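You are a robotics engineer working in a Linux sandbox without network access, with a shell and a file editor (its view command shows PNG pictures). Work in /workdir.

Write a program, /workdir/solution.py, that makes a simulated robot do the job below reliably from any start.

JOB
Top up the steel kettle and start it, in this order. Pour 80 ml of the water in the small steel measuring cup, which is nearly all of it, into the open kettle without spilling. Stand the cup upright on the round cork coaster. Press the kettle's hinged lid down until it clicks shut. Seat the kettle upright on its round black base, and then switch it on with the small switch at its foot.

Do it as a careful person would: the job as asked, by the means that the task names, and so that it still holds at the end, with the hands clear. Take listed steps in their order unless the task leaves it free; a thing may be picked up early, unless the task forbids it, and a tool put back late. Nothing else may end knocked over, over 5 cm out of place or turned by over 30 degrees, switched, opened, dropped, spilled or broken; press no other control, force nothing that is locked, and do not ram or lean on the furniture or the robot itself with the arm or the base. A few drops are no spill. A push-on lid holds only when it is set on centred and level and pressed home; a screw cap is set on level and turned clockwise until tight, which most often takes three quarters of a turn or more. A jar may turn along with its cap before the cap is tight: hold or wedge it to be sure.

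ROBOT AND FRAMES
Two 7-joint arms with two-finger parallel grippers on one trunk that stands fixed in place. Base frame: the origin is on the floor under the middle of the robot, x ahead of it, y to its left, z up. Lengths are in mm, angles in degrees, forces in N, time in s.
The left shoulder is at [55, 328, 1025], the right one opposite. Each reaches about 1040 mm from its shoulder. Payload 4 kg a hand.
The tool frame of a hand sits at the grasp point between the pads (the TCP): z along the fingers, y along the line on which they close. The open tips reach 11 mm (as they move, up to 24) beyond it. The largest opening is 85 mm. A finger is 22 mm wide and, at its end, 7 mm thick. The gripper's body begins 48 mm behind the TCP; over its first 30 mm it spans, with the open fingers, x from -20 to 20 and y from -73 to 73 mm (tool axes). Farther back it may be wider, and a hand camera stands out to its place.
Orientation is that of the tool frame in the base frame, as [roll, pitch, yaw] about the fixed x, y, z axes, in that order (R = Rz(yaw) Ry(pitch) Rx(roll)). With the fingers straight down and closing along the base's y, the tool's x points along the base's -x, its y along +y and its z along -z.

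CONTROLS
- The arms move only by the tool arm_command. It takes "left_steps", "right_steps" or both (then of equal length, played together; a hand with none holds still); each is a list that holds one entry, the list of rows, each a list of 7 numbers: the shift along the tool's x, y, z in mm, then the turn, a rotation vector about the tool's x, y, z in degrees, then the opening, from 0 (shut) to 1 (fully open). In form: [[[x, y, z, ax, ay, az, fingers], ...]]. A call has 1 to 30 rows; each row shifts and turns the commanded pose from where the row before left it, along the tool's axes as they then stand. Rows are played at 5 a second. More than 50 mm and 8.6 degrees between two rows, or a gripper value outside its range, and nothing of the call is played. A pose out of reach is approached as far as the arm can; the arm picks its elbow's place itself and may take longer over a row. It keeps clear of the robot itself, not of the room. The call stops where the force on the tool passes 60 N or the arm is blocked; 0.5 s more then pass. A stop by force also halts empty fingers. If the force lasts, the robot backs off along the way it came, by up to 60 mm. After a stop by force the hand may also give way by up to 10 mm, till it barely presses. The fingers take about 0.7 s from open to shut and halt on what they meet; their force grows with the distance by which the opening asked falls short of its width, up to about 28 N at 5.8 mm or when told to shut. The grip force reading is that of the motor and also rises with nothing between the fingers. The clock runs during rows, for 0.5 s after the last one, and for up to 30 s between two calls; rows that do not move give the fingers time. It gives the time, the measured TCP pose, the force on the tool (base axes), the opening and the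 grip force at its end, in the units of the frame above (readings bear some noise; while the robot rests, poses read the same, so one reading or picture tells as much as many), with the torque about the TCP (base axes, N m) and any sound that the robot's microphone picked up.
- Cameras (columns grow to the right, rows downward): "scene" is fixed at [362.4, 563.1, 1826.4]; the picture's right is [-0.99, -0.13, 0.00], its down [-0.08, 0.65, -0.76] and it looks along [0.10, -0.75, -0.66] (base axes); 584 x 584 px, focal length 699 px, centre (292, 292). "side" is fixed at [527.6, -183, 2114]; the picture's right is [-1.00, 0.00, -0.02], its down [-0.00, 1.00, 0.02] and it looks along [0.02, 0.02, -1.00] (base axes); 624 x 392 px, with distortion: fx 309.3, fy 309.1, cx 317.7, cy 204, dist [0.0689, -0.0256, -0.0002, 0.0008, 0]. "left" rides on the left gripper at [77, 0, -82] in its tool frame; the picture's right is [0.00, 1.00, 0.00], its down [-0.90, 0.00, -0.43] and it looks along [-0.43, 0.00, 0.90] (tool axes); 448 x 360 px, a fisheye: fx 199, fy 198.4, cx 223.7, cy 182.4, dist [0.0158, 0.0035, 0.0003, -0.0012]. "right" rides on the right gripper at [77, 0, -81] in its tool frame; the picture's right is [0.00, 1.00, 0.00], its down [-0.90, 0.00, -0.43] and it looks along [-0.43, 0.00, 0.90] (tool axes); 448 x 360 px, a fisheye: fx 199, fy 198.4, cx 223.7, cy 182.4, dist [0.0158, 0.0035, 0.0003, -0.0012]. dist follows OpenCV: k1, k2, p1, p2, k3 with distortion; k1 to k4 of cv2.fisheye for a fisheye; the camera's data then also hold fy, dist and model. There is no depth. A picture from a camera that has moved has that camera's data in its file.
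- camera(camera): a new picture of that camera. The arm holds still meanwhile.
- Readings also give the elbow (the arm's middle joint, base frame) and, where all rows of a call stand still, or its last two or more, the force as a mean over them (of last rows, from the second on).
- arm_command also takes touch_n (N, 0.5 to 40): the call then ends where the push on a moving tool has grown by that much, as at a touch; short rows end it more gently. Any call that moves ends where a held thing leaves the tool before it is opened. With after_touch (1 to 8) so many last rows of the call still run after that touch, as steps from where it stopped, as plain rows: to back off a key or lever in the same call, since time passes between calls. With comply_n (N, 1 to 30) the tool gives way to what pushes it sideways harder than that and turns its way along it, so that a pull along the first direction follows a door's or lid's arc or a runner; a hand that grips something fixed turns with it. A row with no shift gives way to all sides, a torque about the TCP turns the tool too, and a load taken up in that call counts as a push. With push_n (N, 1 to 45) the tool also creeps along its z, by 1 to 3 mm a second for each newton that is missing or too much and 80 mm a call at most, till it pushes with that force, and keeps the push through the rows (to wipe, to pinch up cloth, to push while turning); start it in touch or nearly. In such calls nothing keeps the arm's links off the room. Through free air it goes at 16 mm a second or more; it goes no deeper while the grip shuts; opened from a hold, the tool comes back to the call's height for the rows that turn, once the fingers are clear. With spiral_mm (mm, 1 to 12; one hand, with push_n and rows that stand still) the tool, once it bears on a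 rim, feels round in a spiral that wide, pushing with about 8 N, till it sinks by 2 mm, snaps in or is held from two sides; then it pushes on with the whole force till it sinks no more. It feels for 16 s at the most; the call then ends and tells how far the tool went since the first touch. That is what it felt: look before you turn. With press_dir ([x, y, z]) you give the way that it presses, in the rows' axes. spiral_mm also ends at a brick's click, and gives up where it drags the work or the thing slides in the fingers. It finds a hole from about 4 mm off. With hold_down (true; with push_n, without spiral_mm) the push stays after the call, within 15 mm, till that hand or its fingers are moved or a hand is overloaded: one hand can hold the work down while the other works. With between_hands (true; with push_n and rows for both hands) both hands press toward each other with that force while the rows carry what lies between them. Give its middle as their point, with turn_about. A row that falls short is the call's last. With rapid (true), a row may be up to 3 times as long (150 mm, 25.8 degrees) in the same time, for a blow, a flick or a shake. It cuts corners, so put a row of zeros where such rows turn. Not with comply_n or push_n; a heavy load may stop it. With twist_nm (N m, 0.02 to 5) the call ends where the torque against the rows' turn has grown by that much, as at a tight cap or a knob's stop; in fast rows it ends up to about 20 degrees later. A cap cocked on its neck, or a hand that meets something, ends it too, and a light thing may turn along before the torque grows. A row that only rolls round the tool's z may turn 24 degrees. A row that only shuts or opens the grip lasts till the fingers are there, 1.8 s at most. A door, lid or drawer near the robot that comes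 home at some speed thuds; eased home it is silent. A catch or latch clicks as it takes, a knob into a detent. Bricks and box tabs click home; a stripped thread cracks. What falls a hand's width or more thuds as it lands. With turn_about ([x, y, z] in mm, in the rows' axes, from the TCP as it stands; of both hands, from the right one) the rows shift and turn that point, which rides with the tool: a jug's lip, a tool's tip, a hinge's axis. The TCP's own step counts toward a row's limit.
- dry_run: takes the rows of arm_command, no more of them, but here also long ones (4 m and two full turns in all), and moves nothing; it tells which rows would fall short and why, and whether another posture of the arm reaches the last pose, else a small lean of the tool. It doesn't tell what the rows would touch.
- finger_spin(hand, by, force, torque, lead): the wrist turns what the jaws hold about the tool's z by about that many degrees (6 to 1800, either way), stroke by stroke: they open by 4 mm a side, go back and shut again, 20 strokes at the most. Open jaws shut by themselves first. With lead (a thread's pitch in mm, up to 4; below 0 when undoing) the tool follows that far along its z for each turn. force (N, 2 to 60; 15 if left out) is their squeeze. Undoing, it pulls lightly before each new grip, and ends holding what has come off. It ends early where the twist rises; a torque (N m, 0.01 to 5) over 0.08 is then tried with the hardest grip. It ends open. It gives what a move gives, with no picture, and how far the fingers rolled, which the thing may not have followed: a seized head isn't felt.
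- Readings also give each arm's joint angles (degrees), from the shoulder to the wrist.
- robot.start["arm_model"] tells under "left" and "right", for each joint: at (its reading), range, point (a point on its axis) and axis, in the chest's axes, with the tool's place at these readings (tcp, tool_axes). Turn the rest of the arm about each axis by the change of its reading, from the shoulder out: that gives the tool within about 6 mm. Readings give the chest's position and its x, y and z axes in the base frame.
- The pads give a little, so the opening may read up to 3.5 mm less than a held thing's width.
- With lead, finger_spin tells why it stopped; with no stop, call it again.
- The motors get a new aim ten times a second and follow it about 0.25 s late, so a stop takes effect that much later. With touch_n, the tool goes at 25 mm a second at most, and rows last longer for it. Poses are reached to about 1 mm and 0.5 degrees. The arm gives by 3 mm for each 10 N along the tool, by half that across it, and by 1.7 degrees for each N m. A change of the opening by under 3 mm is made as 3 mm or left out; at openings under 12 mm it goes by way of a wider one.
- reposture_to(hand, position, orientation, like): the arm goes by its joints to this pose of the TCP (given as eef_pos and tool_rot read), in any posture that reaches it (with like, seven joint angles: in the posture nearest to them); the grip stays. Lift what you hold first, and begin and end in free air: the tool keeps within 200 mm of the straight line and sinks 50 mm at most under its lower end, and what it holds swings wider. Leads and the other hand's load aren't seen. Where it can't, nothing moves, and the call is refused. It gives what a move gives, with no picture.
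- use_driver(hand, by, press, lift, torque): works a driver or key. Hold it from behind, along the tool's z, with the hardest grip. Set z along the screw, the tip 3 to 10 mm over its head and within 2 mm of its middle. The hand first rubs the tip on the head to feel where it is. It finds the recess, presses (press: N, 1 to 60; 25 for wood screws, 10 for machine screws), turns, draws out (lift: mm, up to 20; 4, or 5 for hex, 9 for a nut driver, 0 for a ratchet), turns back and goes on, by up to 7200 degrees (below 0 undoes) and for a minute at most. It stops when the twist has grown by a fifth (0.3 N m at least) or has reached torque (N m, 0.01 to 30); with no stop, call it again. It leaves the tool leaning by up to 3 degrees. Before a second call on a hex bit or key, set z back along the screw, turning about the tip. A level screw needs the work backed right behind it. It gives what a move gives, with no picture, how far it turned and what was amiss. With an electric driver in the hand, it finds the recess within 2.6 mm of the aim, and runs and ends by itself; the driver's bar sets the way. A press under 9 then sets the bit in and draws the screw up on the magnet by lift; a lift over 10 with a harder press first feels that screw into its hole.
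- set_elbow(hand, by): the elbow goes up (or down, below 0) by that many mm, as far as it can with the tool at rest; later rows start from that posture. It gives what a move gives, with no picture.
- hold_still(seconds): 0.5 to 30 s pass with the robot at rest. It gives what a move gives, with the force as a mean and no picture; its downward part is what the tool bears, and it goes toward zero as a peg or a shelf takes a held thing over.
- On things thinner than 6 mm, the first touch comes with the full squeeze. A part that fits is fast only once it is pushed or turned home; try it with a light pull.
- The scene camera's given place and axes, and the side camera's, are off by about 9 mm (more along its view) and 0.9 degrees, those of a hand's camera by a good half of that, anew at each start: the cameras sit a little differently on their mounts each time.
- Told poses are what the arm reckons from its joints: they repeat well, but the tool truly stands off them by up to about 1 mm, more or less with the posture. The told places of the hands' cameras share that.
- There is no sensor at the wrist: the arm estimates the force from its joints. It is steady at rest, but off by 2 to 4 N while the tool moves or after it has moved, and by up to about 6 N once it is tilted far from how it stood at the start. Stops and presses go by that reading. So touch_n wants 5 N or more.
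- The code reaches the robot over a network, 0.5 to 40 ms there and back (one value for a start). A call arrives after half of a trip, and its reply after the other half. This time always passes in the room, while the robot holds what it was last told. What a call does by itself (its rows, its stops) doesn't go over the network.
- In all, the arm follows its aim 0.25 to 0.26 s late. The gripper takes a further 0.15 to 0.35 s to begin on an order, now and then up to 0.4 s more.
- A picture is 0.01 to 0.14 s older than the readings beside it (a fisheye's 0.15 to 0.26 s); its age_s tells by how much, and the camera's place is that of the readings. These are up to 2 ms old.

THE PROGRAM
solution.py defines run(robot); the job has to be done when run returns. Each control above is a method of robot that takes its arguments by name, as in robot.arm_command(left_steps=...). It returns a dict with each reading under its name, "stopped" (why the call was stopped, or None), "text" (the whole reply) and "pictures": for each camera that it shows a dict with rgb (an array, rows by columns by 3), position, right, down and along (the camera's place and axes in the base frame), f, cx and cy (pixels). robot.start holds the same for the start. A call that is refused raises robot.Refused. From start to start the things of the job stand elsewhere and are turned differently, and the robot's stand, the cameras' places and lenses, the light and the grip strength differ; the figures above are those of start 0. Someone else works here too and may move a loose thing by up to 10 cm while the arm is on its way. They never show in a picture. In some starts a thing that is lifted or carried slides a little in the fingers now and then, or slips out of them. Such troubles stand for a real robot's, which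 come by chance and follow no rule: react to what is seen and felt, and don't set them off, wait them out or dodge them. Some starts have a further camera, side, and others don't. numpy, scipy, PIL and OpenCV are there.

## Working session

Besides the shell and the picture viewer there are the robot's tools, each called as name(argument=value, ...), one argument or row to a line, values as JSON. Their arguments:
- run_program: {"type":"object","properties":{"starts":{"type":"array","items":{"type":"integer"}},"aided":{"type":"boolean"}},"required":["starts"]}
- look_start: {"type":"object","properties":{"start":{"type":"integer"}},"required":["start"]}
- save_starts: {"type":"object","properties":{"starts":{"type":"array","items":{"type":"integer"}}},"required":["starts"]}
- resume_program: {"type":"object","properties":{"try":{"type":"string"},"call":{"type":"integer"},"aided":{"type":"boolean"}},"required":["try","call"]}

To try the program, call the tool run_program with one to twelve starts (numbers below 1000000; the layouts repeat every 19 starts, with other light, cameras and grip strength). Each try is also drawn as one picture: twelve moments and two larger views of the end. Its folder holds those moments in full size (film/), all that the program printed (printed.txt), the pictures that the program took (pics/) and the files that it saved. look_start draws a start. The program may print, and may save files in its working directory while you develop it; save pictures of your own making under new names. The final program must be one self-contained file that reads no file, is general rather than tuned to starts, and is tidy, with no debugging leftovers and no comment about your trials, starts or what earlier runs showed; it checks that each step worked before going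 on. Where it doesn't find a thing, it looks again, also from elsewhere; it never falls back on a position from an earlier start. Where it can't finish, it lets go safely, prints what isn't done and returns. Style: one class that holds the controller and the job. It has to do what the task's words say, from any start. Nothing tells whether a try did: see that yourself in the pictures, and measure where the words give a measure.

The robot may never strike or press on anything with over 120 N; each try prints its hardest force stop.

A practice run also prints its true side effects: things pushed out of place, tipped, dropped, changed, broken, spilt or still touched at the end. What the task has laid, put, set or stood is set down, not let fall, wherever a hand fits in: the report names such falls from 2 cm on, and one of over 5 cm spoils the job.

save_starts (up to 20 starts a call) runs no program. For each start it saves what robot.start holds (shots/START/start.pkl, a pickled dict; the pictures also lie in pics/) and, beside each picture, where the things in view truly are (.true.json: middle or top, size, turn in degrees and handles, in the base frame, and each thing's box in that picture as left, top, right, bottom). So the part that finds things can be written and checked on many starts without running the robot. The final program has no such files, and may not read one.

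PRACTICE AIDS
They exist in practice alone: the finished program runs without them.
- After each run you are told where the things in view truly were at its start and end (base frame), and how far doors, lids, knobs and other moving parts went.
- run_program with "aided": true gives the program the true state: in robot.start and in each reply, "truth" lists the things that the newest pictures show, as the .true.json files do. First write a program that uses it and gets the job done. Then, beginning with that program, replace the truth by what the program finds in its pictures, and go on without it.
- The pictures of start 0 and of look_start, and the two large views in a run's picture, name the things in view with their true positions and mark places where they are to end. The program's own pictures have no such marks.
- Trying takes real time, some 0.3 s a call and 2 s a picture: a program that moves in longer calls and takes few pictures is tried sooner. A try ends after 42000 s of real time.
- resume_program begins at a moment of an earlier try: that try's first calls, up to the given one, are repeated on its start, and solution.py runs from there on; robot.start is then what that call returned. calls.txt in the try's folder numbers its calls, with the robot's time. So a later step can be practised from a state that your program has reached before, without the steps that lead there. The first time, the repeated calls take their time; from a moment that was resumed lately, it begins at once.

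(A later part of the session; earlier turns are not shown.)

run_program(
  starts=[64,67,68,69,70,71,72,73,74,75,76],
  aided=true,
)

```text
start 64: the program ran to its end; ended at 168 s after 71 calls; force stops 0; side effects: measuring cup tipped; measuring cup is still touched; picture: runs/041_start64/film.png
truly, at the start (base frame, mm): measuring cup middle [393.0, -46.0, 940.0], turned 40.0 degrees; kettle middle [448.0, -309.0, 1012.0], turned -157.0 degrees; cork coaster middle [419.0, 108.0, 916.0], turned 177.0 degrees; kettle lid middle [428.0, -318.0, 1170.0], turned to 81.9 degrees (shut 0.0, open 82.0); kettle base top [778.0, -385.0, 931.0], turned -122.0 degrees; kettle switch middle [388.0, -230.0, 936.0], turned to 0.0 degrees (shut 0.0, open 14.0); knotted salt sachet middle [425.0, 485.0, 955.0], turned 180.0 degrees; broccoli floret middle [632.0, 187.0, 1052.0], turned -104.0 degrees; blender base dial middle [617.0, -182.0, 984.0], turned to 0.0 degrees (shut 0.0, open 140.0); broccoli floret middle [652.0, 208.0, 1008.0], turned -107.0 degrees; broccoli floret middle [633.0, 151.0, 1013.0], turned -31.0 degrees; broccoli floret middle [691.0, 216.0, 1027.0], turned 177.0 degrees; broccoli floret middle [675.0, 164.0, 1038.0], turned 90.0 degrees; broccoli floret middle [662.0, 116.0, 1032.0], turned -129.0 degrees; broccoli floret middle [707.0, 232.0, 981.0], turned 49.0 degrees; broccoli floret middle [650.0, 107.0, 988.0], turned 165.0 degrees
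truly, at the end (base frame, mm): measuring cup middle [514.0, -250.0, 1173.0], turned 89.0 degrees; kettle middle [448.0, -309.0, 1012.0], turned -157.0 degrees; cork coaster middle [419.0, 108.0, 916.0], turned 177.0 degrees; kettle lid middle [428.0, -318.0, 1170.0], turned to 81.9 degrees (shut 0.0, open 82.0); kettle base top [778.0, -385.0, 931.0], turned -122.0 degrees; kettle switch middle [388.0, -230.0, 936.0], turned to 0.0 degrees (shut 0.0, open 14.0); blender base dial middle [617.0, -182.0, 984.0], turned to 0.0 degrees (shut 0.0, open 140.0); blender base middle [715.0, -165.0, 996.0], turned -80.0 degrees; broccoli floret middle [691.0, 44.0, 1037.0], turned 105.0 degrees; broccoli floret middle [661.0, 71.0, 1022.0], turned 12.0 degrees; coffee maker brew button middle [360.0, -700.0, 1186.0], slid to -0.0 (shut 0.0, open 3.0); broccoli floret middle [724.0, 46.0, 1005.0], turned -75.0 degrees; broccoli floret middle [680.0, 72.0, 981.0], turned -123.0 degrees; broccoli floret middle [662.0, 116.0, 1032.0], turned -129.0 degrees; broccoli floret middle [650.0, 107.0, 988.0], turned 165.0 degrees; kettle base middle [778.0, -385.0, 925.0], turned -92.0 degrees
truly, parts that move: kettle lid turns from 0 (shut) to 82 (open) degrees: 81.9 at the start, 81.9 to 81.9 on the way, 81.9 at the end; kettle switch turns from 0 (shut) to 14 (open) degrees: 0 at the start, 0 to 0 on the way, 0 at the end; blender base dial turns from 0 (shut) to 140 (open) degrees: 0 at the start, 0 to 0 on the way, 0 at the end; coffee maker brew button slides from 0 (shut) to 3 (open) mm: -0 at the start, -0 to -0 on the way, -0 at the end; breakfast top drawer slides from 0 (shut) to 400 (open) mm: 0 at the start, 0 to 0 on the way, 0 at the end; mug cupboard left door turns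 from 0 (shut) to 100 (open) degrees: 0 at the start, 0 to 0 on the way, 0 at the end
GUARD
t 168 fill 91.11 pics 22 real 2878

start 67: the program ran to its end; ended at 126 s after 54 calls; force stops 0; side effects: measuring cup tipped; measuring cup is still touched; picture: runs/041_start67/film.png
truly, at the start (base frame, mm): measuring cup middle [388.0, -155.0, 940.0], turned 109.0 degrees; kettle middle [439.0, -350.0, 1012.0], turned -180.0 degrees; cork coaster middle [443.0, 221.0, 916.0], turned -134.0 degrees; kettle lid middle [417.0, -351.0, 1170.0], turned to 81.9 degrees (shut 0.0, open 82.0); kettle base top [741.0, -366.0, 931.0], turned 180.0 degrees; kettle switch middle [415.0, -253.0, 936.0], turned to -0.0 degrees (shut 0.0, open 14.0); blender base dial middle [617.0, -182.0, 984.0], turned to 0.0 degrees (shut 0.0, open 140.0); knotted salt sachet middle [425.0, 485.0, 955.0], turned 180.0 degrees; blender base middle [715.0, -165.0, 996.0], turned -80.0 degrees; broccoli floret middle [632.0, 187.0, 1052.0], turned -104.0 degrees; broccoli floret middle [652.0, 208.0, 1008.0], turned -107.0 degrees; broccoli floret middle [633.0, 151.0, 1013.0], turned -31.0 degrees; broccoli floret middle [691.0, 216.0, 1027.0], turned 177.0 degrees; broccoli floret middle [691.0, 44.0, 1037.0], turned 105.0 degrees; broccoli floret middle [675.0, 164.0, 1038.0], turned 90.0 degrees; kettle base middle [741.0, -366.0, 925.0], turned -150.0 degrees
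truly, at the end (base frame, mm): measuring cup middle [519.0, -316.0, 1168.0], turned 77.0 degrees; kettle middle [439.0, -350.0, 1012.0], turned -180.0 degrees; cork coaster middle [443.0, 221.0, 916.0], turned -134.0 degrees; kettle lid middle [417.0, -351.0, 1170.0], turned to 81.8 degrees (shut 0.0, open 82.0); kettle base top [741.0, -366.0, 931.0], turned 180.0 degrees; kettle switch middle [415.0, -253.0, 936.0], turned to 0.0 degrees (shut 0.0, open 14.0); blender base dial middle [617.0, -182.0, 984.0], turned to 0.0 degrees (shut 0.0, open 140.0); blender base middle [715.0, -165.0, 996.0], turned -80.0 degrees; kettle base middle [741.0, -366.0, 925.0], turned -150.0 degrees; coffee maker brew button middle [360.0, -700.0, 1186.0], slid to -0.0 (shut 0.0, open 3.0); broccoli floret middle [691.0, 44.0, 1037.0], turned 105.0 degrees; broccoli floret middle [661.0, 71.0, 1022.0], turned 12.0 degrees; broccoli floret middle [724.0, 46.0, 1005.0], turned -75.0 degrees; broccoli floret middle [680.0, 72.0, 981.0], turned -123.0 degrees; broccoli floret middle [662.0, 116.0, 1032.0], turned -129.0 degrees
truly, parts that move: kettle lid turns from 0 (shut) to 82 (open) degrees: 81.9 at the start, 81.8 to 81.9 on the way, 81.8 at the end; kettle switch turns from 0 (shut) to 14 (open) degrees: -0 at the start, -0 to -0 on the way, 0 at the end; blender base dial turns from 0 (shut) to 140 (open) degrees: 0 at the start, 0 to 0 on the way, 0 at the end; coffee maker brew button slides from 0 (shut) to 3 (open) mm: -0 at the start, -0 to -0 on the way, -0 at the end; breakfast top drawer slides from 0 (shut) to 400 (open) mm: 0 at the start, 0 to 0 on the way, 0 at the end
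right hand out of reach, approached as far as the arm can: row 7 (row 7: joint 6 at its end (1 is at the shoulder); short by 8.0 mm and 0.0 degrees) 
GUARD
t 126 fill 89.26 pics 20 real 2415

start 68: the program ran to its end; ended at 132 s after 56 calls; force stops 0; side effects: measuring cup tipped; measuring cup is still touched; picture: runs/041_start68/film.png
truly, at the start (base frame, mm): measuring cup middle [567.0, -194.0, 940.0], turned 164.0 degrees; kettle middle [503.0, -381.0, 1012.0], turned 172.0 degrees; cork coaster middle [513.0, -21.0, 916.0], turned -149.0 degrees; kettle lid middle [481.0, -379.0, 1170.0], turned to 81.9 degrees (shut 0.0, open 82.0); kettle base top [841.0, -366.0, 931.0], turned 180.0 degrees; kettle switch middle [493.0, -282.0, 936.0], turned to -0.0 degrees (shut 0.0, open 14.0); knotted salt sachet middle [525.0, 485.0, 955.0], turned 180.0 degrees; coffee maker brew button middle [460.0, -700.0, 1186.0], slid to -0.0 (shut 0.0, open 3.0); broccoli floret middle [732.0, 187.0, 1052.0], turned -104.0 degrees; blender base dial middle [717.0, -182.0, 984.0], turned to 0.0 degrees (shut 0.0, open 140.0); broccoli floret middle [752.0, 208.0, 1008.0], turned -107.0 degrees; broccoli floret middle [733.0, 151.0, 1013.0], turned -31.0 degrees; crumpled freezer bag middle [620.0, 640.0, 931.0], turned 180.0 degrees; broccoli floret middle [775.0, 164.0, 1038.0], turned 90.0 degrees; broccoli floret middle [791.0, 216.0, 1027.0], turned 177.0 degrees
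truly, at the end (base frame, mm): measuring cup middle [566.0, -344.0, 1181.0], turned 97.0 degrees; kettle middle [503.0, -381.0, 1012.0], turned 172.0 degrees; cork coaster middle [513.0, -21.0, 916.0], turned -149.0 degrees; kettle lid middle [481.0, -379.0, 1170.0], turned to 81.8 degrees (shut 0.0, open 82.0); kettle base top [841.0, -366.0, 931.0], turned 180.0 degrees; kettle switch middle [493.0, -282.0, 936.0], turned to 0.0 degrees (shut 0.0, open 14.0); blender base dial middle [717.0, -182.0, 984.0], turned to 0.0 degrees (shut 0.0, open 140.0); blender base middle [815.0, -165.0, 996.0], turned -80.0 degrees; coffee maker brew button middle [460.0, -700.0, 1186.0], slid to -0.0 (shut 0.0, open 3.0); kettle base middle [841.0, -366.0, 925.0], turned -150.0 degrees
truly, parts that move: kettle lid turns from 0 (shut) to 82 (open) degrees: 81.9 at the start, 81.8 to 81.9 on the way, 81.8 at the end; kettle switch turns from 0 (shut) to 14 (open) degrees: -0 at the start, -0 to -0 on the way, 0 at the end; coffee maker brew button slides from 0 (shut) to 3 (open) mm: -0 at the start, -0 to -0 on the way, -0 at the end; blender base dial turns from 0 (shut) to 140 (open) degrees: 0 at the start, 0 to 0 on the way, 0 at the end; breakfast top drawer slides from 0 (shut) to 400 (open) mm: 0 at the start, 0 to 0 on the way, 0 at the end
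GUARD
t 132 fill 89.26 pics 20 real 2799

start 69: the program ran to its end; ended at 162 s after 71 calls; force stops 0; side effects: measuring cup tipped; measuring cup is still touched; picture: runs/041_start69/film.png
truly, at the start (base frame, mm): measuring cup middle [545.0, 61.0, 940.0], turned -103.0 degrees; kettle middle [463.0, -322.0, 1012.0], turned 178.0 degrees; cork coaster middle [419.0, 174.0, 916.0], turned 80.0 degrees; kettle lid middle [441.0, -322.0, 1170.0], turned to 81.9 degrees (shut 0.0, open 82.0); kettle base top [791.0, -366.0, 931.0], turned 180.0 degrees; kettle switch middle [441.0, -225.0, 936.0], turned to -0.0 degrees (shut 0.0, open 14.0); knotted salt sachet middle [475.0, 485.0, 955.0], turned 180.0 degrees; broccoli floret middle [682.0, 187.0, 1052.0], turned -104.0 degrees; blender base dial middle [667.0, -182.0, 984.0], turned to 0.0 degrees (shut 0.0, open 140.0); broccoli floret middle [702.0, 208.0, 1008.0], turned -107.0 degrees; broccoli floret middle [683.0, 151.0, 1013.0], turned -31.0 degrees; broccoli floret middle [741.0, 216.0, 1027.0], turned 177.0 degrees; broccoli floret middle [725.0, 164.0, 1038.0], turned 90.0 degrees; broccoli floret middle [712.0, 116.0, 1032.0], turned -129.0 degrees; crumpled freezer bag middle [570.0, 640.0, 931.0], turned 180.0 degrees; broccoli floret middle [700.0, 107.0, 988.0], turned 165.0 degrees
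truly, at the end (base frame, mm): measuring cup middle [535.0, -280.0, 1166.0], turned 95.0 degrees; kettle middle [463.0, -322.0, 1012.0], turned 178.0 degrees; cork coaster middle [419.0, 174.0, 916.0], turned 80.0 degrees; kettle lid middle [441.0, -322.0, 1170.0], turned to 81.8 degrees (shut 0.0, open 82.0); kettle base top [791.0, -366.0, 931.0], turned 180.0 degrees; kettle switch middle [441.0, -225.0, 936.0], turned to 0.0 degrees (shut 0.0, open 14.0); blender base dial middle [667.0, -182.0, 984.0], turned to 0.0 degrees (shut 0.0, open 140.0); blender base middle [765.0, -165.0, 996.0], turned -80.0 degrees; kettle base middle [791.0, -366.0, 925.0], turned -150.0 degrees; coffee maker brew button middle [410.0, -700.0, 1186.0], slid to -0.0 (shut 0.0, open 3.0); broccoli floret middle [741.0, 44.0, 1037.0], turned 105.0 degrees; broccoli floret middle [711.0, 71.0, 1022.0], turned 12.0 degrees; broccoli floret middle [774.0, 46.0, 1005.0], turned -75.0 degrees; broccoli floret middle [730.0, 72.0, 981.0], turned -123.0 degrees; broccoli floret middle [712.0, 116.0, 1032.0], turned -129.0 degrees; broccoli floret middle [700.0, 107.0, 988.0], turned 165.0 degrees
truly, parts that move: kettle lid turns from 0 (shut) to 82 (open) degrees: 81.9 at the start, 81.8 to 81.9 on the way, 81.8 at the end; kettle switch turns from 0 (shut) to 14 (open) degrees: -0 at the start, -0 to -0 on the way, 0 at the end; blender base dial turns from 0 (shut) to 140 (open) degrees: 0 at the start, 0 to 0 on the way, 0 at the end; coffee maker brew button slides from 0 (shut) to 3 (open) mm: -0 at the start, -0 to -0 on the way, -0 at the end
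right hand out of reach, approached as far as the arm can: row 4 (row 4: joint 4 at its end (1 is at the shoulder); short by 17.0 mm and 0.0 degrees) turn_cup/release
Could not pour 80 ml into the kettle yet: the arm fell short of its goal
right hand out of reach, approached as far as the arm can: row 1 (row 1: joint 4 at its end (1 is at the shoulder); short by 3.0 mm and 0.0 degrees) let_go
GUARD
t 162 fill 89.26 pics 22 real 2787

start 70: the program ran to its end; ended at 128 s after 56 calls; force stops 0; side effects: measuring cup tipped; measuring cup is still touched; picture: runs/041_start70/film.png
truly, at the start (base frame, mm): measuring cup middle [544.0, -122.0, 940.0], turned 55.0 degrees; kettle middle [513.0, -371.0, 1012.0], turned -178.0 degrees; cork coaster middle [470.0, 235.0, 916.0], turned 103.0 degrees; kettle lid middle [491.0, -373.0, 1170.0], turned to 81.9 degrees (shut 0.0, open 82.0); kettle base top [878.0, -384.0, 931.0], turned -119.0 degrees; kettle switch middle [485.0, -276.0, 936.0], turned to -0.0 degrees (shut 0.0, open 14.0); knotted salt sachet middle [525.0, 485.0, 955.0], turned 180.0 degrees; broccoli floret middle [732.0, 187.0, 1052.0], turned -104.0 degrees; blender base dial middle [717.0, -182.0, 984.0], turned to 0.0 degrees (shut 0.0, open 140.0); broccoli floret middle [752.0, 208.0, 1008.0], turned -107.0 degrees; broccoli floret middle [733.0, 151.0, 1013.0], turned -31.0 degrees; crumpled freezer bag middle [620.0, 640.0, 931.0], turned 180.0 degrees; broccoli floret middle [775.0, 164.0, 1038.0], turned 90.0 degrees; broccoli floret middle [791.0, 216.0, 1027.0], turned 177.0 degrees
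truly, at the end (base frame, mm): measuring cup middle [573.0, -325.0, 1167.0], turned 96.0 degrees; kettle middle [513.0, -371.0, 1012.0], turned -178.0 degrees; cork coaster middle [470.0, 235.0, 916.0], turned 103.0 degrees; kettle lid middle [491.0, -373.0, 1170.0], turned to 81.8 degrees (shut 0.0, open 82.0); kettle base top [878.0, -384.0, 931.0], turned -119.0 degrees; kettle switch middle [485.0, -276.0, 936.0], turned to 0.0 degrees (shut 0.0, open 14.0); blender base dial middle [717.0, -182.0, 984.0], turned to 0.0 degrees (shut 0.0, open 140.0); blender base middle [815.0, -165.0, 996.0], turned -80.0 degrees; coffee maker brew button middle [460.0, -700.0, 1186.0], slid to -0.0 (shut 0.0, open 3.0); kettle base middle [878.0, -384.0, 925.0], turned -89.0 degrees; broccoli floret middle [791.0, 44.0, 1037.0], turned 105.0 degrees
truly, parts that move: kettle lid turns from 0 (shut) to 82 (open) degrees: 81.9 at the start, 81.8 to 81.9 on the way, 81.8 at the end; kettle switch turns from 0 (shut) to 14 (open) degrees: -0 at the start, -0 to -0 on the way, 0 at the end; blender base dial turns from 0 (shut) to 140 (open) degrees: 0 at the start, 0 to 0 on the way, 0 at the end; coffee maker brew button slides from 0 (shut) to 3 (open) mm: -0 at the start, -0 to -0 on the way, -0 at the end; breakfast top drawer slides from 0 (shut) to 400 (open) mm: 0 at the start, 0 to 0 on the way, 0 at the end
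GUARD
t 128 fill 92.035 pics 20 real 2667

start 71: the program ran to its end; ended at 133 s after 56 calls; force stops 0; side effects: measuring cup tipped; measuring cup is still touched; picture: runs/041_start71/film.png
truly, at the start (base frame, mm): measuring cup middle [458.0, -100.0, 940.0], turned -180.0 degrees; kettle middle [464.0, -310.0, 1012.0], turned -118.0 degrees; cork coaster middle [519.0, 25.0, 916.0], turned 39.0 degrees; kettle lid middle [455.0, -329.0, 1170.0], turned to 81.9 degrees (shut 0.0, open 82.0); kettle base top [791.0, -366.0, 931.0], turned 180.0 degrees; kettle switch middle [368.0, -286.0, 936.0], turned to -0.0 degrees (shut 0.0, open 14.0); knotted salt sachet middle [475.0, 485.0, 955.0], turned 180.0 degrees; broccoli floret middle [682.0, 187.0, 1052.0], turned -104.0 degrees; blender base dial middle [667.0, -182.0, 984.0], turned to 0.0 degrees (shut 0.0, open 140.0); coffee maker brew button middle [410.0, -700.0, 1186.0], slid to -0.0 (shut 0.0, open 3.0); broccoli floret middle [702.0, 208.0, 1008.0], turned -107.0 degrees; broccoli floret middle [683.0, 151.0, 1013.0], turned -31.0 degrees; broccoli floret middle [741.0, 216.0, 1027.0], turned 177.0 degrees; broccoli floret middle [725.0, 164.0, 1038.0], turned 90.0 degrees; broccoli floret middle [712.0, 116.0, 1032.0], turned -129.0 degrees; crumpled freezer bag middle [570.0, 640.0, 931.0], turned 180.0 degrees
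truly, at the end (base frame, mm): measuring cup middle [510.0, -232.0, 1173.0], turned 92.0 degrees; kettle middle [464.0, -310.0, 1012.0], turned -118.0 degrees; cork coaster middle [519.0, 25.0, 916.0], turned 39.0 degrees; kettle lid middle [455.0, -329.0, 1170.0], turned to 81.8 degrees (shut 0.0, open 82.0); kettle base top [791.0, -366.0, 931.0], turned 180.0 degrees; kettle switch middle [368.0, -286.0, 936.0], turned to 0.0 degrees (shut 0.0, open 14.0); blender base dial middle [667.0, -182.0, 984.0], turned to 0.0 degrees (shut 0.0, open 140.0); blender base middle [765.0, -165.0, 996.0], turned -80.0 degrees; broccoli floret middle [741.0, 44.0, 1037.0], turned 105.0 degrees; broccoli floret middle [711.0, 71.0, 1022.0], turned 12.0 degrees; coffee maker brew button middle [410.0, -700.0, 1186.0], slid to -0.0 (shut 0.0, open 3.0); broccoli floret middle [712.0, 116.0, 1032.0], turned -129.0 degrees; broccoli floret middle [730.0, 72.0, 981.0], turned -123.0 degrees; broccoli floret middle [774.0, 46.0, 1005.0], turned -75.0 degrees; broccoli floret middle [700.0, 107.0, 988.0], turned 165.0 degrees; kettle base middle [791.0, -366.0, 925.0], turned -150.0 degrees
truly, parts that move: kettle lid turns from 0 (shut) to 82 (open) degrees: 81.9 at the start, 81.8 to 81.9 on the way, 81.8 at the end; kettle switch turns from 0 (shut) to 14 (open) degrees: -0 at the start, -0 to -0 on the way, 0 at the end; blender base dial turns from 0 (shut) to 140 (open) degrees: 0 at the start, 0 to 0 on the way, 0 at the end; coffee maker brew button slides from 0 (shut) to 3 (open) mm: -0 at the start, -0 to -0 on the way, -0 at the end; breakfast top drawer slides from 0 (shut) to 400 (open) mm: 0 at the start, 0 to 0 on the way, 0 at the end
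GUARD
t 133 fill 91.11 pics 20 real 2861

start 72: the program ran to its end; ended at 172 s after 71 calls; force stops 0; side effects: measuring cup tipped; measuring cup is still touched; picture: runs/041_start72/film.png
truly, at the start (base frame, mm): measuring cup middle [418.0, -169.0, 940.0], turned 22.0 degrees; kettle middle [439.0, -350.0, 1012.0], turned -180.0 degrees; cork coaster middle [476.0, 13.0, 916.0], turned -12.0 degrees; kettle lid middle [417.0, -351.0, 1170.0], turned to 81.9 degrees (shut 0.0, open 82.0); kettle base top [741.0, -366.0, 931.0], turned 180.0 degrees; kettle switch middle [415.0, -253.0, 936.0], turned to -0.0 degrees (shut 0.0, open 14.0); blender base dial middle [617.0, -182.0, 984.0], turned to 0.0 degrees (shut 0.0, open 140.0); knotted salt sachet middle [425.0, 485.0, 955.0], turned 180.0 degrees; blender base middle [715.0, -165.0, 996.0], turned -80.0 degrees; broccoli floret middle [632.0, 187.0, 1052.0], turned -104.0 degrees; broccoli floret middle [652.0, 208.0, 1008.0], turned -107.0 degrees; broccoli floret middle [633.0, 151.0, 1013.0], turned -31.0 degrees; broccoli floret middle [691.0, 216.0, 1027.0], turned 177.0 degrees; broccoli floret middle [691.0, 44.0, 1037.0], turned 105.0 degrees; broccoli floret middle [675.0, 164.0, 1038.0], turned 90.0 degrees; kettle base middle [741.0, -366.0, 925.0], turned -150.0 degrees
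truly, at the end (base frame, mm): measuring cup middle [514.0, -315.0, 1170.0], turned 80.0 degrees; kettle middle [439.0, -350.0, 1012.0], turned -180.0 degrees; cork coaster middle [476.0, 13.0, 916.0], turned -12.0 degrees; kettle lid middle [417.0, -351.0, 1170.0], turned to 81.8 degrees (shut 0.0, open 82.0); kettle base top [741.0, -366.0, 931.0], turned 180.0 degrees; kettle switch middle [415.0, -253.0, 936.0], turned to 0.0 degrees (shut 0.0, open 14.0); blender base dial middle [617.0, -182.0, 984.0], turned to 0.0 degrees (shut 0.0, open 140.0); blender base middle [715.0, -165.0, 996.0], turned -80.0 degrees; kettle base middle [741.0, -366.0, 925.0], turned -150.0 degrees; coffee maker brew button middle [360.0, -700.0, 1186.0], slid to -0.0 (shut 0.0, open 3.0); broccoli floret middle [691.0, 44.0, 1037.0], turned 105.0 degrees; broccoli floret middle [661.0, 71.0, 1022.0], turned 12.0 degrees; broccoli floret middle [724.0, 46.0, 1005.0], turned -75.0 degrees; broccoli floret middle [680.0, 72.0, 981.0], turned -123.0 degrees
truly, parts that move: kettle lid turns from 0 (shut) to 82 (open) degrees: 81.9 at the start, 81.8 to 81.9 on the way, 81.8 at the end; kettle switch turns from 0 (shut) to 14 (open) degrees: -0 at the start, -0 to -0 on the way, 0 at the end; blender base dial turns from 0 (shut) to 140 (open) degrees: 0 at the start, 0 to 0 on the way, 0 at the end; coffee maker brew button slides from 0 (shut) to 3 (open) mm: -0 at the start, -0 to -0 on the way, -0 at the end; breakfast top drawer slides from 0 (shut) to 400 (open) mm: 0 at the start, 0 to 0 on the way, 0 at the end
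right hand out of reach, approached as far as the arm can: row 8 (row 8: joint 6 at its end (1 is at the shoulder); short by 17.0 mm and 2.0 degrees) 
GUARD
t 172 fill 89.26 pics 22 real 2424

start 73: the program ran to its end; ended at 167 s after 70 calls; force stops 0; side effects: measuring cup tipped; measuring cup is still touched; picture: runs/041_start73/film.png
truly, at the start (base frame, mm): measuring cup middle [415.0, -176.0, 940.0], turned 8.0 degrees; kettle middle [439.0, -350.0, 1012.0], turned -180.0 degrees; cork coaster middle [364.0, 65.0, 916.0], turned -97.0 degrees; kettle lid middle [417.0, -351.0, 1170.0], turned to 81.9 degrees (shut 0.0, open 82.0); kettle base top [741.0, -366.0, 931.0], turned 180.0 degrees; kettle switch middle [415.0, -253.0, 936.0], turned to -0.0 degrees (shut 0.0, open 14.0); blender base dial middle [617.0, -182.0, 984.0], turned to 0.0 degrees (shut 0.0, open 140.0); knotted salt sachet middle [425.0, 485.0, 955.0], turned 180.0 degrees; blender base middle [715.0, -165.0, 996.0], turned -80.0 degrees; broccoli floret middle [632.0, 187.0, 1052.0], turned -104.0 degrees; broccoli floret middle [652.0, 208.0, 1008.0], turned -107.0 degrees; broccoli floret middle [633.0, 151.0, 1013.0], turned -31.0 degrees; broccoli floret middle [691.0, 216.0, 1027.0], turned 177.0 degrees; broccoli floret middle [691.0, 44.0, 1037.0], turned 105.0 degrees; broccoli floret middle [675.0, 164.0, 1038.0], turned 90.0 degrees; kettle base middle [741.0, -366.0, 925.0], turned -150.0 degrees
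truly, at the end (base frame, mm): measuring cup middle [510.0, -314.0, 1171.0], turned 79.0 degrees; kettle middle [439.0, -350.0, 1012.0], turned -180.0 degrees; cork coaster middle [364.0, 65.0, 916.0], turned -97.0 degrees; kettle lid middle [417.0, -351.0, 1170.0], turned to 81.8 degrees (shut 0.0, open 82.0); kettle base top [741.0, -366.0, 931.0], turned 180.0 degrees; kettle switch middle [415.0, -253.0, 936.0], turned to 0.0 degrees (shut 0.0, open 14.0); blender base dial middle [617.0, -182.0, 984.0], turned to 0.0 degrees (shut 0.0, open 140.0); blender base middle [715.0, -165.0, 996.0], turned -80.0 degrees; kettle base middle [741.0, -366.0, 925.0], turned -150.0 degrees; coffee maker brew button middle [360.0, -700.0, 1186.0], slid to -0.0 (shut 0.0, open 3.0); broccoli floret middle [691.0, 44.0, 1037.0], turned 105.0 degrees; broccoli floret middle [661.0, 71.0, 1022.0], turned 12.0 degrees; broccoli floret middle [724.0, 46.0, 1005.0], turned -75.0 degrees; broccoli floret middle [680.0, 72.0, 981.0], turned -123.0 degrees
truly, parts that move: kettle lid turns from 0 (shut) to 82 (open) degrees: 81.9 at the start, 81.8 to 81.9 on the way, 81.8 at the end; kettle switch turns from 0 (shut) to 14 (open) degrees: -0 at the start, -0 to -0 on the way, 0 at the end; blender base dial turns from 0 (shut) to 140 (open) degrees: 0 at the start, 0 to 0 on the way, 0 at the end; coffee maker brew button slides from 0 (shut) to 3 (open) mm: -0 at the start, -0 to -0 on the way, -0 at the end; breakfast top drawer slides from 0 (shut) to 400 (open) mm: 0 at the start, 0 to 0 on the way, 0 at the end
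right hand out of reach, approached as far as the arm can: row 7 (row 7: joint 6 at its end (1 is at the shoulder); short by 8.0 mm and 0.0 degrees) 
GUARD
t 167 fill 89.26 pics 22 real 2786

start 74: the program ran to its end; ended at 867 s after 309 calls; force stops 0; side effects: none; picture: runs/041_start74/film.png
truly, at the start (base frame, mm): measuring cup middle [420.0, -163.0, 940.0], turned -126.0 degrees; kettle middle [439.0, -350.0, 1012.0], turned -180.0 degrees; cork coaster middle [436.0, 261.0, 916.0], turned -89.0 degrees; kettle lid middle [417.0, -351.0, 1170.0], turned to 81.9 degrees (shut 0.0, open 82.0); kettle base top [741.0, -366.0, 931.0], turned 180.0 degrees; kettle switch middle [415.0, -253.0, 936.0], turned to -0.0 degrees (shut 0.0, open 14.0); blender base dial middle [617.0, -182.0, 984.0], turned to 0.0 degrees (shut 0.0, open 140.0); knotted salt sachet middle [425.0, 485.0, 955.0], turned 180.0 degrees; blender base middle [715.0, -165.0, 996.0], turned -80.0 degrees; broccoli floret middle [632.0, 187.0, 1052.0], turned -104.0 degrees; broccoli floret middle [652.0, 208.0, 1008.0], turned -107.0 degrees; broccoli floret middle [633.0, 151.0, 1013.0], turned -31.0 degrees; broccoli floret middle [691.0, 216.0, 1027.0], turned 177.0 degrees; broccoli floret middle [691.0, 44.0, 1037.0], turned 105.0 degrees; broccoli floret middle [675.0, 164.0, 1038.0], turned 90.0 degrees; kettle base middle [741.0, -366.0, 925.0], turned -150.0 degrees
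truly, at the end (base frame, mm): measuring cup middle [420.0, -163.0, 940.0], turned -126.0 degrees; kettle middle [439.0, -350.0, 1012.0], turned -180.0 degrees; cork coaster middle [436.0, 261.0, 916.0], turned -89.0 degrees; kettle lid middle [417.0, -351.0, 1170.0], turned to 81.9 degrees (shut 0.0, open 82.0); kettle base top [741.0, -366.0, 931.0], turned 180.0 degrees; kettle switch middle [415.0, -253.0, 936.0], turned to -0.0 degrees (shut 0.0, open 14.0); coffee maker brew button middle [360.0, -700.0, 1186.0], slid to -0.0 (shut 0.0, open 3.0); knotted salt sachet middle [425.0, 485.0, 955.0], turned 180.0 degrees; broccoli floret middle [632.0, 187.0, 1052.0], turned -104.0 degrees; broccoli floret middle [652.0, 208.0, 1008.0], turned -107.0 degrees; blender base dial middle [617.0, -182.0, 984.0], turned to 0.0 degrees (shut 0.0, open 140.0); broccoli floret middle [633.0, 151.0, 1013.0], turned -31.0 degrees
truly, parts that move: kettle lid turns from 0 (shut) to 82 (open) degrees: 81.9 at the start, 81.9 to 81.9 on the way, 81.9 at the end; kettle switch turns from 0 (shut) to 14 (open) degrees: -0 at the start, -0 to -0 on the way, -0 at the end; blender base dial turns from 0 (shut) to 140 (open) degrees: 0 at the start, 0 to 0 on the way, 0 at the end; coffee maker brew button slides from 0 (shut) to 3 (open) mm: -0 at the start, -0 to -0 on the way, -0 at the end; breakfast top drawer slides from 0 (shut) to 400 (open) mm: 0 at the start, 0 to 0 on the way, 0 at the end; coffee maker lid turns from 0 (shut) to 100 (open) degrees: -0 at the start, -0 to -0 on the way, -0 at the end
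right hand out of reach, approached as far as the arm can: row 8 (row 8: joint 6 at its end (1 is at the shoulder); short by 17.0 mm and 1.0 degrees) 
Could not pour 80 ml into the kettle yet: the cup has been moved
Could not pour 80 ml into the kettle yet: the cup has been moved
Could not pour 80 ml into the kettle yet: the cup has been moved
Could not pour 80 ml into the kettle yet: the cup has been moved
Could not pour 80 ml into the kettle yet: the cup has been moved
Could not pour 80 ml into the kettle yet: the cup has been moved
Could not pour 80 ml into the kettle yet: the cup has been moved
Could not pour 80 ml into the kettle yet: the cup has been moved
Could not pour 80 ml into the kettle yet: the cup has been moved
Could not pour 80 ml into the kettle yet: the cup has been moved
Not done: pour 80 ml into the kettle; stand the cup on the coaster; shut the lid; seat the kettle on its base; switch the kettle on; take the hand clear
t 867 fill None pics 74 real 2306

start 75: the program ran to its end; ended at 166 s after 68 calls; force stops 0; side effects: measuring cup tipped; measuring cup is still touched; picture: runs/041_start75/film.png
truly, at the start (base frame, mm): measuring cup middle [509.0, -157.0, 940.0], turned -113.0 degrees; kettle middle [498.0, -386.0, 1012.0], turned -179.0 degrees; cork coaster middle [571.0, 116.0, 916.0], turned 155.0 degrees; kettle lid middle [476.0, -387.0, 1170.0], turned to 81.9 degrees (shut 0.0, open 82.0); kettle base top [841.0, -366.0, 931.0], turned 180.0 degrees; kettle switch middle [472.0, -290.0, 936.0], turned to -0.0 degrees (shut 0.0, open 14.0); knotted salt sachet middle [525.0, 485.0, 955.0], turned 180.0 degrees; coffee maker brew button middle [460.0, -700.0, 1186.0], slid to -0.0 (shut 0.0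, open 3.0); broccoli floret middle [732.0, 187.0, 1052.0], turned -104.0 degrees; blender base dial middle [717.0, -182.0, 984.0], turned to 0.0 degrees (shut 0.0, open 140.0); broccoli floret middle [752.0, 208.0, 1008.0], turned -107.0 degrees; broccoli floret middle [733.0, 151.0, 1013.0], turned -31.0 degrees; crumpled freezer bag middle [620.0, 640.0, 931.0], turned 180.0 degrees; broccoli floret middle [775.0, 164.0, 1038.0], turned 90.0 degrees; broccoli floret middle [791.0, 216.0, 1027.0], turned 177.0 degrees
truly, at the end (base frame, mm): measuring cup middle [567.0, -345.0, 1169.0], turned 92.0 degrees; kettle middle [498.0, -386.0, 1012.0], turned -179.0 degrees; cork coaster middle [571.0, 116.0, 916.0], turned 155.0 degrees; kettle lid middle [476.0, -387.0, 1170.0], turned to 81.8 degrees (shut 0.0, open 82.0); kettle base top [841.0, -366.0, 931.0], turned 180.0 degrees; kettle switch middle [472.0, -290.0, 936.0], turned to 0.0 degrees (shut 0.0, open 14.0); blender base dial middle [717.0, -182.0, 984.0], turned to 0.0 degrees (shut 0.0, open 140.0); blender base middle [815.0, -165.0, 996.0], turned -80.0 degrees; kettle base middle [841.0, -366.0, 925.0], turned -150.0 degrees; coffee maker brew button middle [460.0, -700.0, 1186.0], slid to -0.0 (shut 0.0, open 3.0)
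truly, parts that move: kettle lid turns from 0 (shut) to 82 (open) degrees: 81.9 at the start, 81.8 to 81.9 on the way, 81.8 at the end; kettle switch turns from 0 (shut) to 14 (open) degrees: -0 at the start, -0 to -0 on the way, 0 at the end; coffee maker brew button slides from 0 (shut) to 3 (open) mm: -0 at the start, -0 to -0 on the way, -0 at the end; blender base dial turns from 0 (shut) to 140 (open) degrees: 0 at the start, 0 to 0 on the way, 0 at the end; breakfast top drawer slides from 0 (shut) to 400 (open) mm: 0 at the start, 0 to 0 on the way, 0 at the end
GUARD
t 166 fill 89.26 pics 22 real 2478

start 76: the program ran to its end; ended at 155 s after 67 calls; force stops 0; side effects: measuring cup tipped; measuring cup is still touched; picture: runs/041_start76/film.png
truly, at the start (base frame, mm): measuring cup middle [484.0, -205.0, 940.0], turned -1.0 degrees; kettle middle [515.0, -399.0, 1012.0], turned -133.0 degrees; cork coaster middle [504.0, -3.0, 916.0], turned 170.0 degrees; kettle lid middle [500.0, -415.0, 1170.0], turned to 81.9 degrees (shut 0.0, open 82.0); kettle base top [841.0, -416.0, 931.0], turned 180.0 degrees; kettle switch middle [428.0, -351.0, 936.0], turned to -0.0 degrees (shut 0.0, open 14.0); knotted salt sachet middle [525.0, 435.0, 955.0], turned 180.0 degrees; blender base dial middle [717.0, -232.0, 984.0], turned to 0.0 degrees (shut 0.0, open 140.0); crumpled freezer bag middle [620.0, 590.0, 931.0], turned 180.0 degrees; broccoli floret middle [732.0, 137.0, 1052.0], turned -104.0 degrees; broccoli floret middle [752.0, 158.0, 1008.0], turned -107.0 degrees; small cutting board middle [610.0, 635.0, 916.0], turned -180.0 degrees; broccoli floret middle [733.0, 101.0, 1013.0], turned -31.0 degrees
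truly, at the end (base frame, mm): measuring cup middle [566.0, -327.0, 1166.0], turned 96.0 degrees; kettle middle [515.0, -399.0, 1012.0], turned -133.0 degrees; cork coaster middle [504.0, -3.0, 916.0], turned 170.0 degrees; kettle lid middle [500.0, -415.0, 1170.0], turned to 81.8 degrees (shut 0.0, open 82.0); kettle base top [841.0, -416.0, 931.0], turned 180.0 degrees; kettle switch middle [428.0, -351.0, 936.0], turned to 0.0 degrees (shut 0.0, open 14.0); blender base dial middle [717.0, -232.0, 984.0], turned to 0.0 degrees (shut 0.0, open 140.0); blender base middle [815.0, -215.0, 996.0], turned -80.0 degrees; kettle base middle [841.0, -416.0, 925.0], turned -150.0 degrees; broccoli floret middle [791.0, -6.0, 1037.0], turned 105.0 degrees; broccoli floret middle [761.0, 21.0, 1022.0], turned 12.0 degrees; broccoli floret middle [780.0, 22.0, 981.0], turned -123.0 degrees; broccoli floret middle [824.0, -4.0, 1005.0], turned -75.0 degrees; broccoli floret middle [762.0, 66.0, 1032.0], turned -129.0 degrees; broccoli floret middle [750.0, 57.0, 988.0], turned 165.0 degrees
truly, parts that move: kettle lid turns from 0 (shut) to 82 (open) degrees: 81.9 at the start, 81.8 to 81.9 on the way, 81.8 at the end; kettle switch turns from 0 (shut) to 14 (open) degrees: -0 at the start, -0 to -0 on the way, 0 at the end; blender base dial turns from 0 (shut) to 140 (open) degrees: 0 at the start, 0 to 0 on the way, 0 at the end; breakfast top drawer slides from 0 (shut) to 400 (open) mm: 0 at the start, 0 to 0 on the way, 0 at the end
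GUARD
t 155 fill 90.185 pics 22 real 2792
```

```bash
cd /workdir; for d in runs/024* runs/025* runs/026* runs/027* runs/03[0-3]* runs/036* runs/037* runs/039* runs/041*; do a=$(stat -c %Y $d/solution.py); b=$(stat -c %Y $d/printed.txt); c=$(stat -c %Y $d); echo -n "${d#runs/} $(date -d @$a +%H:%M) +$(( (b-a)/60 ))/$(( (c-a)/60 ))m $(tail -1 $d/calls.txt | cut -d' ' -f2)s | "; done; echo; sed -n 3,22p runs/041_start74/log.txt | cut -c1-150; nproc; uptime
```

```text
024_start2 04:16 +27/28m 310.1s | 025_start38 04:48 +28/29m 333.7s | 025_start39 04:48 +2/2m 64.8s | 025_start41 04:48 +28/29m 343.4s | 026_start57 08:04 +44/45m 553.8s | 026_start58 08:03 +34/36m 308.4s | 026_start60 08:03 +86/87m 832.5s | 026_start61 08:02 +37/38m 340.5s | 026_start62 08:04 +37/37m 351.6s | 026_start63 08:02 +92/94m 362.5s | 027_start57 10:10 +0/16m 352.9s | 030_start57 11:17 +10/13m 377.0s | 031_start57 11:31 +31/31m 394.4s | 032_start57 13:38 +42/43m 392.1s | 033_start57 14:22 +29/30m 392.0s | 036_start60 16:37 +3/4m 282.5s | 037_start57 17:02 +179/182m 1680.7s | 037_start60 17:03 +33/34m 341.4s | 037_start64 17:02 +678/717m 1090.1s | 037_start65 17:03 +44/45m 325.5s | 037_start66 17:02 +60/63m 384.7s | 037_start67 17:02 +61/62m 385.7s | 039_start64 07:08 +10/12m 148.2s | 041_start64 07:31 +47/50m 168.2s | 041_start67 07:33 +40/48m 125.7s | 041_start68 07:32 +46/48m 132.4s | 041_start69 07:32 +46/47m 162.4s | 041_start70 07:32 +44/46m 128.4s | 041_start71 07:31 +47/49m 132.9s | 041_start72 07:33 +40/49m 171.9s | 041_start73 07:31 +46/48m 166.8s | 041_start74 07:32 +38/39m 867.4s | 041_start75 07:34 +41/47m 166.0s | 041_start76 07:31 +46/49m 155.4s | 
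  53.0 cal [ 0.5  2.8 -4.4  0.1  0.6  0.1]
  53.0 search survey kettle #5 right 0.42 [-1.3  0.6  0.   0.1]
  53.0 search survey cup #5 right 0.33 [-2.  -2.6  0.  -0.2]
  53.0 search survey coaster #5 right 0.50 [-0.2 -1.8  0.   0. ]
  53.0 search survey base #5 right 0.37 [-3.3 -0.6  0.   0. ]
  53.0 search survey blender #5 right 0.30 [-0.2 -2.8  0.   0. ]
  53.0 plan turn_cup/locate 0.01 [-68.  15. 198.] {}
  80.3 there turn_cup/locate cup #6 0.27 fit [-2.1 -2.4  0.  -0.2] used [-2.  -2.6  0.  -0.2]
  81.7 plan take_cup/turn_cup 0.12 [97.  0.  0. -2. 26. 39.] {}
  87.0 there turn_cup/confirm cup #7 0.18 fit [-1.8  0.1  0.  -0.2] used [-2.  -2.6  0.  -0.2]
  91.9 plan turn_cup/locate 0.01 [-64.  13. 202.] {}
  96.3 there turn_cup/locate cup #8 0.29 fit [-1.7 -1.6  0.  -0.2] used [-2.  -2.5  0.  -0.2]
  97.0 plan take_cup/turn_cup 0.13 [92.  1.  0. -1.  5.  1.] {}
 102.5 there turn_cup/confirm cup #9 0.19 fit [ 0.8 -1.4  0.  -0.2] used [-2.  -2.5  0.  -0.2]
 147.5 search survey kettle #15 right 0.40 [-0.1  0.3  0.   0.4]
 147.5 search survey cup #15 right 0.32 [-1.5 -2.5  0.  -0.2]
 147.5 search survey coaster #15 right 0.48 [ 0.1 -1.3  0.   0. ]
 147.5 search survey base #15 right 0.36 [-2.7 -0.7  0.   0. ]
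 147.5 search survey blender #15 right 0.32 [ 0.4 -2.1  0.   0. ]
 147.5 plan turn_cup/locate 0.01 [-74.  14. 209.] {}
2
 09:07:14 up 1 day, 10:12,  0 users,  load average: 0.00, 0.00, 0.00
```

```bash
cd /workdir; cat dev/mq.sh; wc -l dev/q/*; cat dev/q/z_dev.py
```

```text
#!/bin/bash
cd /workdir/dev; cat q/[1-6]_*.py > final.py; cat final.py q/z_dev.py $1 > ../solution.py; python -m py_compile ../solution.py; wc -l final.py
  178 dev/q/1_head.py
  145 dev/q/2_motion.py
  118 dev/q/3_plan.py
  119 dev/q/4_sight.py
  181 dev/q/5_things.py
  347 dev/q/6_job.py
  102 dev/q/z_dev.py
 1190 total


import pickle, sys, time
T0=time.time()
np.set_printoptions(suppress=True,linewidth=200)
def bearing(v): return np.degrees(np.arctan2(v[1],v[0]))
class Dev(KettleJob):
    def __init__(s,robot):
        s.truth={}; s.shots=[]; s.first={}; s.tnote(robot.start); s.quiet=True; s.log=[]; super().__init__(robot)
    def say(s,*a,loud=False):
        l=' '.join(str(x) for x in a); s.log.append('%6.1f %s'%(s.reading['time_s'],l))
        if loud or not s.quiet: print(l)
    def tnote(s,rep):
        tr=rep.get('truth') or []
        if isinstance(tr,dict): tr=tr.get('things',[])
        s.seen=[t['name'] for t in tr]
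        for t in tr:
            o=s.truth.get(t['name'])
            if o and t['name'] in('kettle','measuring cup','cork coaster') and not s.trail and getattr(s,'lastheld',0)<s.shotn.get(t['name'],0) and norm(np.subtract(t['centre'],o['centre']))>6:
                s.say('MOVED',t['name'],o['centre'],o['yaw'],'->',t['centre'],t['yaw'],'t',s.reading['time_s'],'step',s.done,loud=True)
            s.truth[t['name']]=t; s.shotn[t['name']]=s.reading['time_s'] if hasattr(s,'reading') else 0
    shotn={}; trail=[]
    def call(s,control,**kw):
        if time.time()-T0>2400: s.say('GUARD',loud=True); raise KeyboardInterrupt
        r=super().call(control,**kw)
        if s.trail: s.lastheld=r['time_s']+0.01
        if control=='camera': s.tnote(r)
        if r.get('stopped'): s.say('STOP',who(),r['stopped'][:110],loud='changed by as much' not in r['stopped'])
        for l in r['text'].split('\n'):
            if 'heard' in l or 'reach' in l: s.say(l[:150],who(),loud='heard: click'!=l.strip())
        return r
    def tpose(s,name):
        try:
            if name=='kettle': k=s.truth['kettle'];p=np.array(k['centre'])-31.5*heading(k['yaw']);p[2]=k['foot_top_z'][0];return place(p,k['yaw']%360)
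            if name=='cup': k=s.truth['measuring cup'];p=np.array(k['centre'])-43.5*heading(k['yaw']);p[2]=k['foot_top_z'][1];return place(p,k['yaw']%360)
            if name=='base': return place([*s.truth['kettle base']['top'][:2],914])
            if name=='coaster': return place([*s.truth['cork coaster']['centre'][:2],914])
            if name=='blender': return place([*(np.array(s.truth['blender base dial']['centre'][:2])+(98,17)),914])
        except KeyError: return None
    def err(s,name,p):
        t=s.tpose(name)
        if t is None: return p[:4].round(1)
        e=(p-t)[:4]; e[3]=wrap(e[3]) if name in('kettle','cup') else 0; return e.round(1)
    def look(s,hand=None):
        v=super().look(hand)
        s.shots.append(dict({k:x for k,x in v.items() if k!='edges'},tag=who(),truth=dict(s.truth),seen=s.seen,tool=s.pose(),grip=s.grip,where=dict(s.where),lid=s.lid_open,t=s.reading['time_s'],read={k:x for k,x in s.reading.items() if k not in('pictures','truth')}))
        v['n']=len(s.shots)-1; return v
    def calibrate(s,views):
        super().calibrate(views); s.say('cal',displacement(s.correction[s.hand]).round(1))
        for v in views:
            if 'n' in v: s.shots[v['n']]['pose']=v['pose']
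    def search(s,views,name,*a):
        p,sc=super().search(views,name,*a); s.say('search',who(),name,'#%d'%views[-1]['n'],views[-1]['hand'],'%.2f'%sc,s.err(name,upright(p))); return p,sc
    def fit(s,*a,**k):
        s.lastfit=super().fit(*a,**k); return s.lastfit
    def still_there(s,view,name):
        try: return super().still_there(view,name)
        finally: s.say('there',who(),name,'#%d'%(len(s.shots)-1),'%.2f'%s.lastfit[1],'fit',s.err(name,upright(s.lastfit[0])),'used',s.err(name,s.where[name]))
    def check_grip(s,**kw):
        g=s.grip
        try: return super().check_grip(**kw)
        finally:
            pv=frame(g[:3,3]); T=s.pose()@inv(s.grip); k=s.truth.get('measuring cup'); c=(43.5,0,-26)
            s.say('grip',who(),'#%d'%(len(s.shots)-1),'%.2f'%s.lastfit[1],'seen',displacement(inv(s.pose()@inv(g)@pv)@s.lastfit[0]).round(1),*(('left',(apply(inv(T),np.array([k['centre']]))[0]-c).round(1),'tilt',k['tilt']) if k else ()),'w',s.read('grip_width'),s.read('finger_force'))
    def detour(s,a,b):
        m,st=super().detour(a,b)
        if st>0.25: s.say('detour',who(),'%.2f'%st,a.round(),m.round(),b.round())
        return m,st
    def release(s):
        if s.opening[s.hand]>0 and s.truth:
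            s.call('camera',camera='right'); s.say('seat',s.err('kettle',s.held()),'tilt',s.truth['kettle']['tilt'],'held z %.1f'%(s.held()[2]-s.where['kettle'][2]),'w',s.read('grip_width'))
        return super().release()
    def water(s,v,c):
        w=super().water(v,c); s.say('water %.1f'%w); return w
    def lid_is_up(s,views):
        s.say('lid',[round(float(s.match([v],s.RAISED_LID,matrix(s.where['kettle'])[None],1.5)[0,0]),2) for v in views]); return super().lid_is_up(views)
    def lamp_is_lit(s):
        r=super().lamp_is_lit(); s.say('lamp',r); return r
    def strain(s,*a):
        r=super().strain(*a); s.laststrain=(r,a); return r
    def plan(s,*a,**k):
        ch=None
        try: ch,q=super().plan(*a,**k); return ch,q
        finally:
            r,(P,*o)=s.laststrain; i=r.argmin()
            if len(o)>1 and o[1] is not None: o[1]=o[1][i:i+1]
            g=s.gaps(P[i:i+1],*o); s.say('plan',who(),'%.2f'%r[i],None if ch is None else ch.round(),{n:round(float(x[0])) for n,x in g.items() if x[0]<25},loud=ch is None)
    def finish(s):
        pickle.dump(s.shots,open('shots.pkl','wb')); open('log.txt','w').write('\n'.join(s.log)+'\n')
        print('t %.0f'%s.reading['time_s'],'fill',s.fill,'pics',len(s.shots),'real %.0f'%(time.time()-T0))
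def who():
    f=sys._getframe(1); n=[]
    while f:
        c=f.f_code.co_name
        if c in('survey','locate','watch','confirm','check_grip','take_cup','turn_cup','pour','put_cup','shut_lid','turn_kettle','take_kettle','seat_kettle','switch_on','let_go','lamp_is_lit','press','take','release','travel') and (not n or n[-1]!=c): n.append(c)
        f=f.f_back
    return '/'.join(n[:2][::-1])
def run(robot):
    d=Dev(robot)
    try: d.run()
    except KeyboardInterrupt: pass
    finally: d.finish()
```

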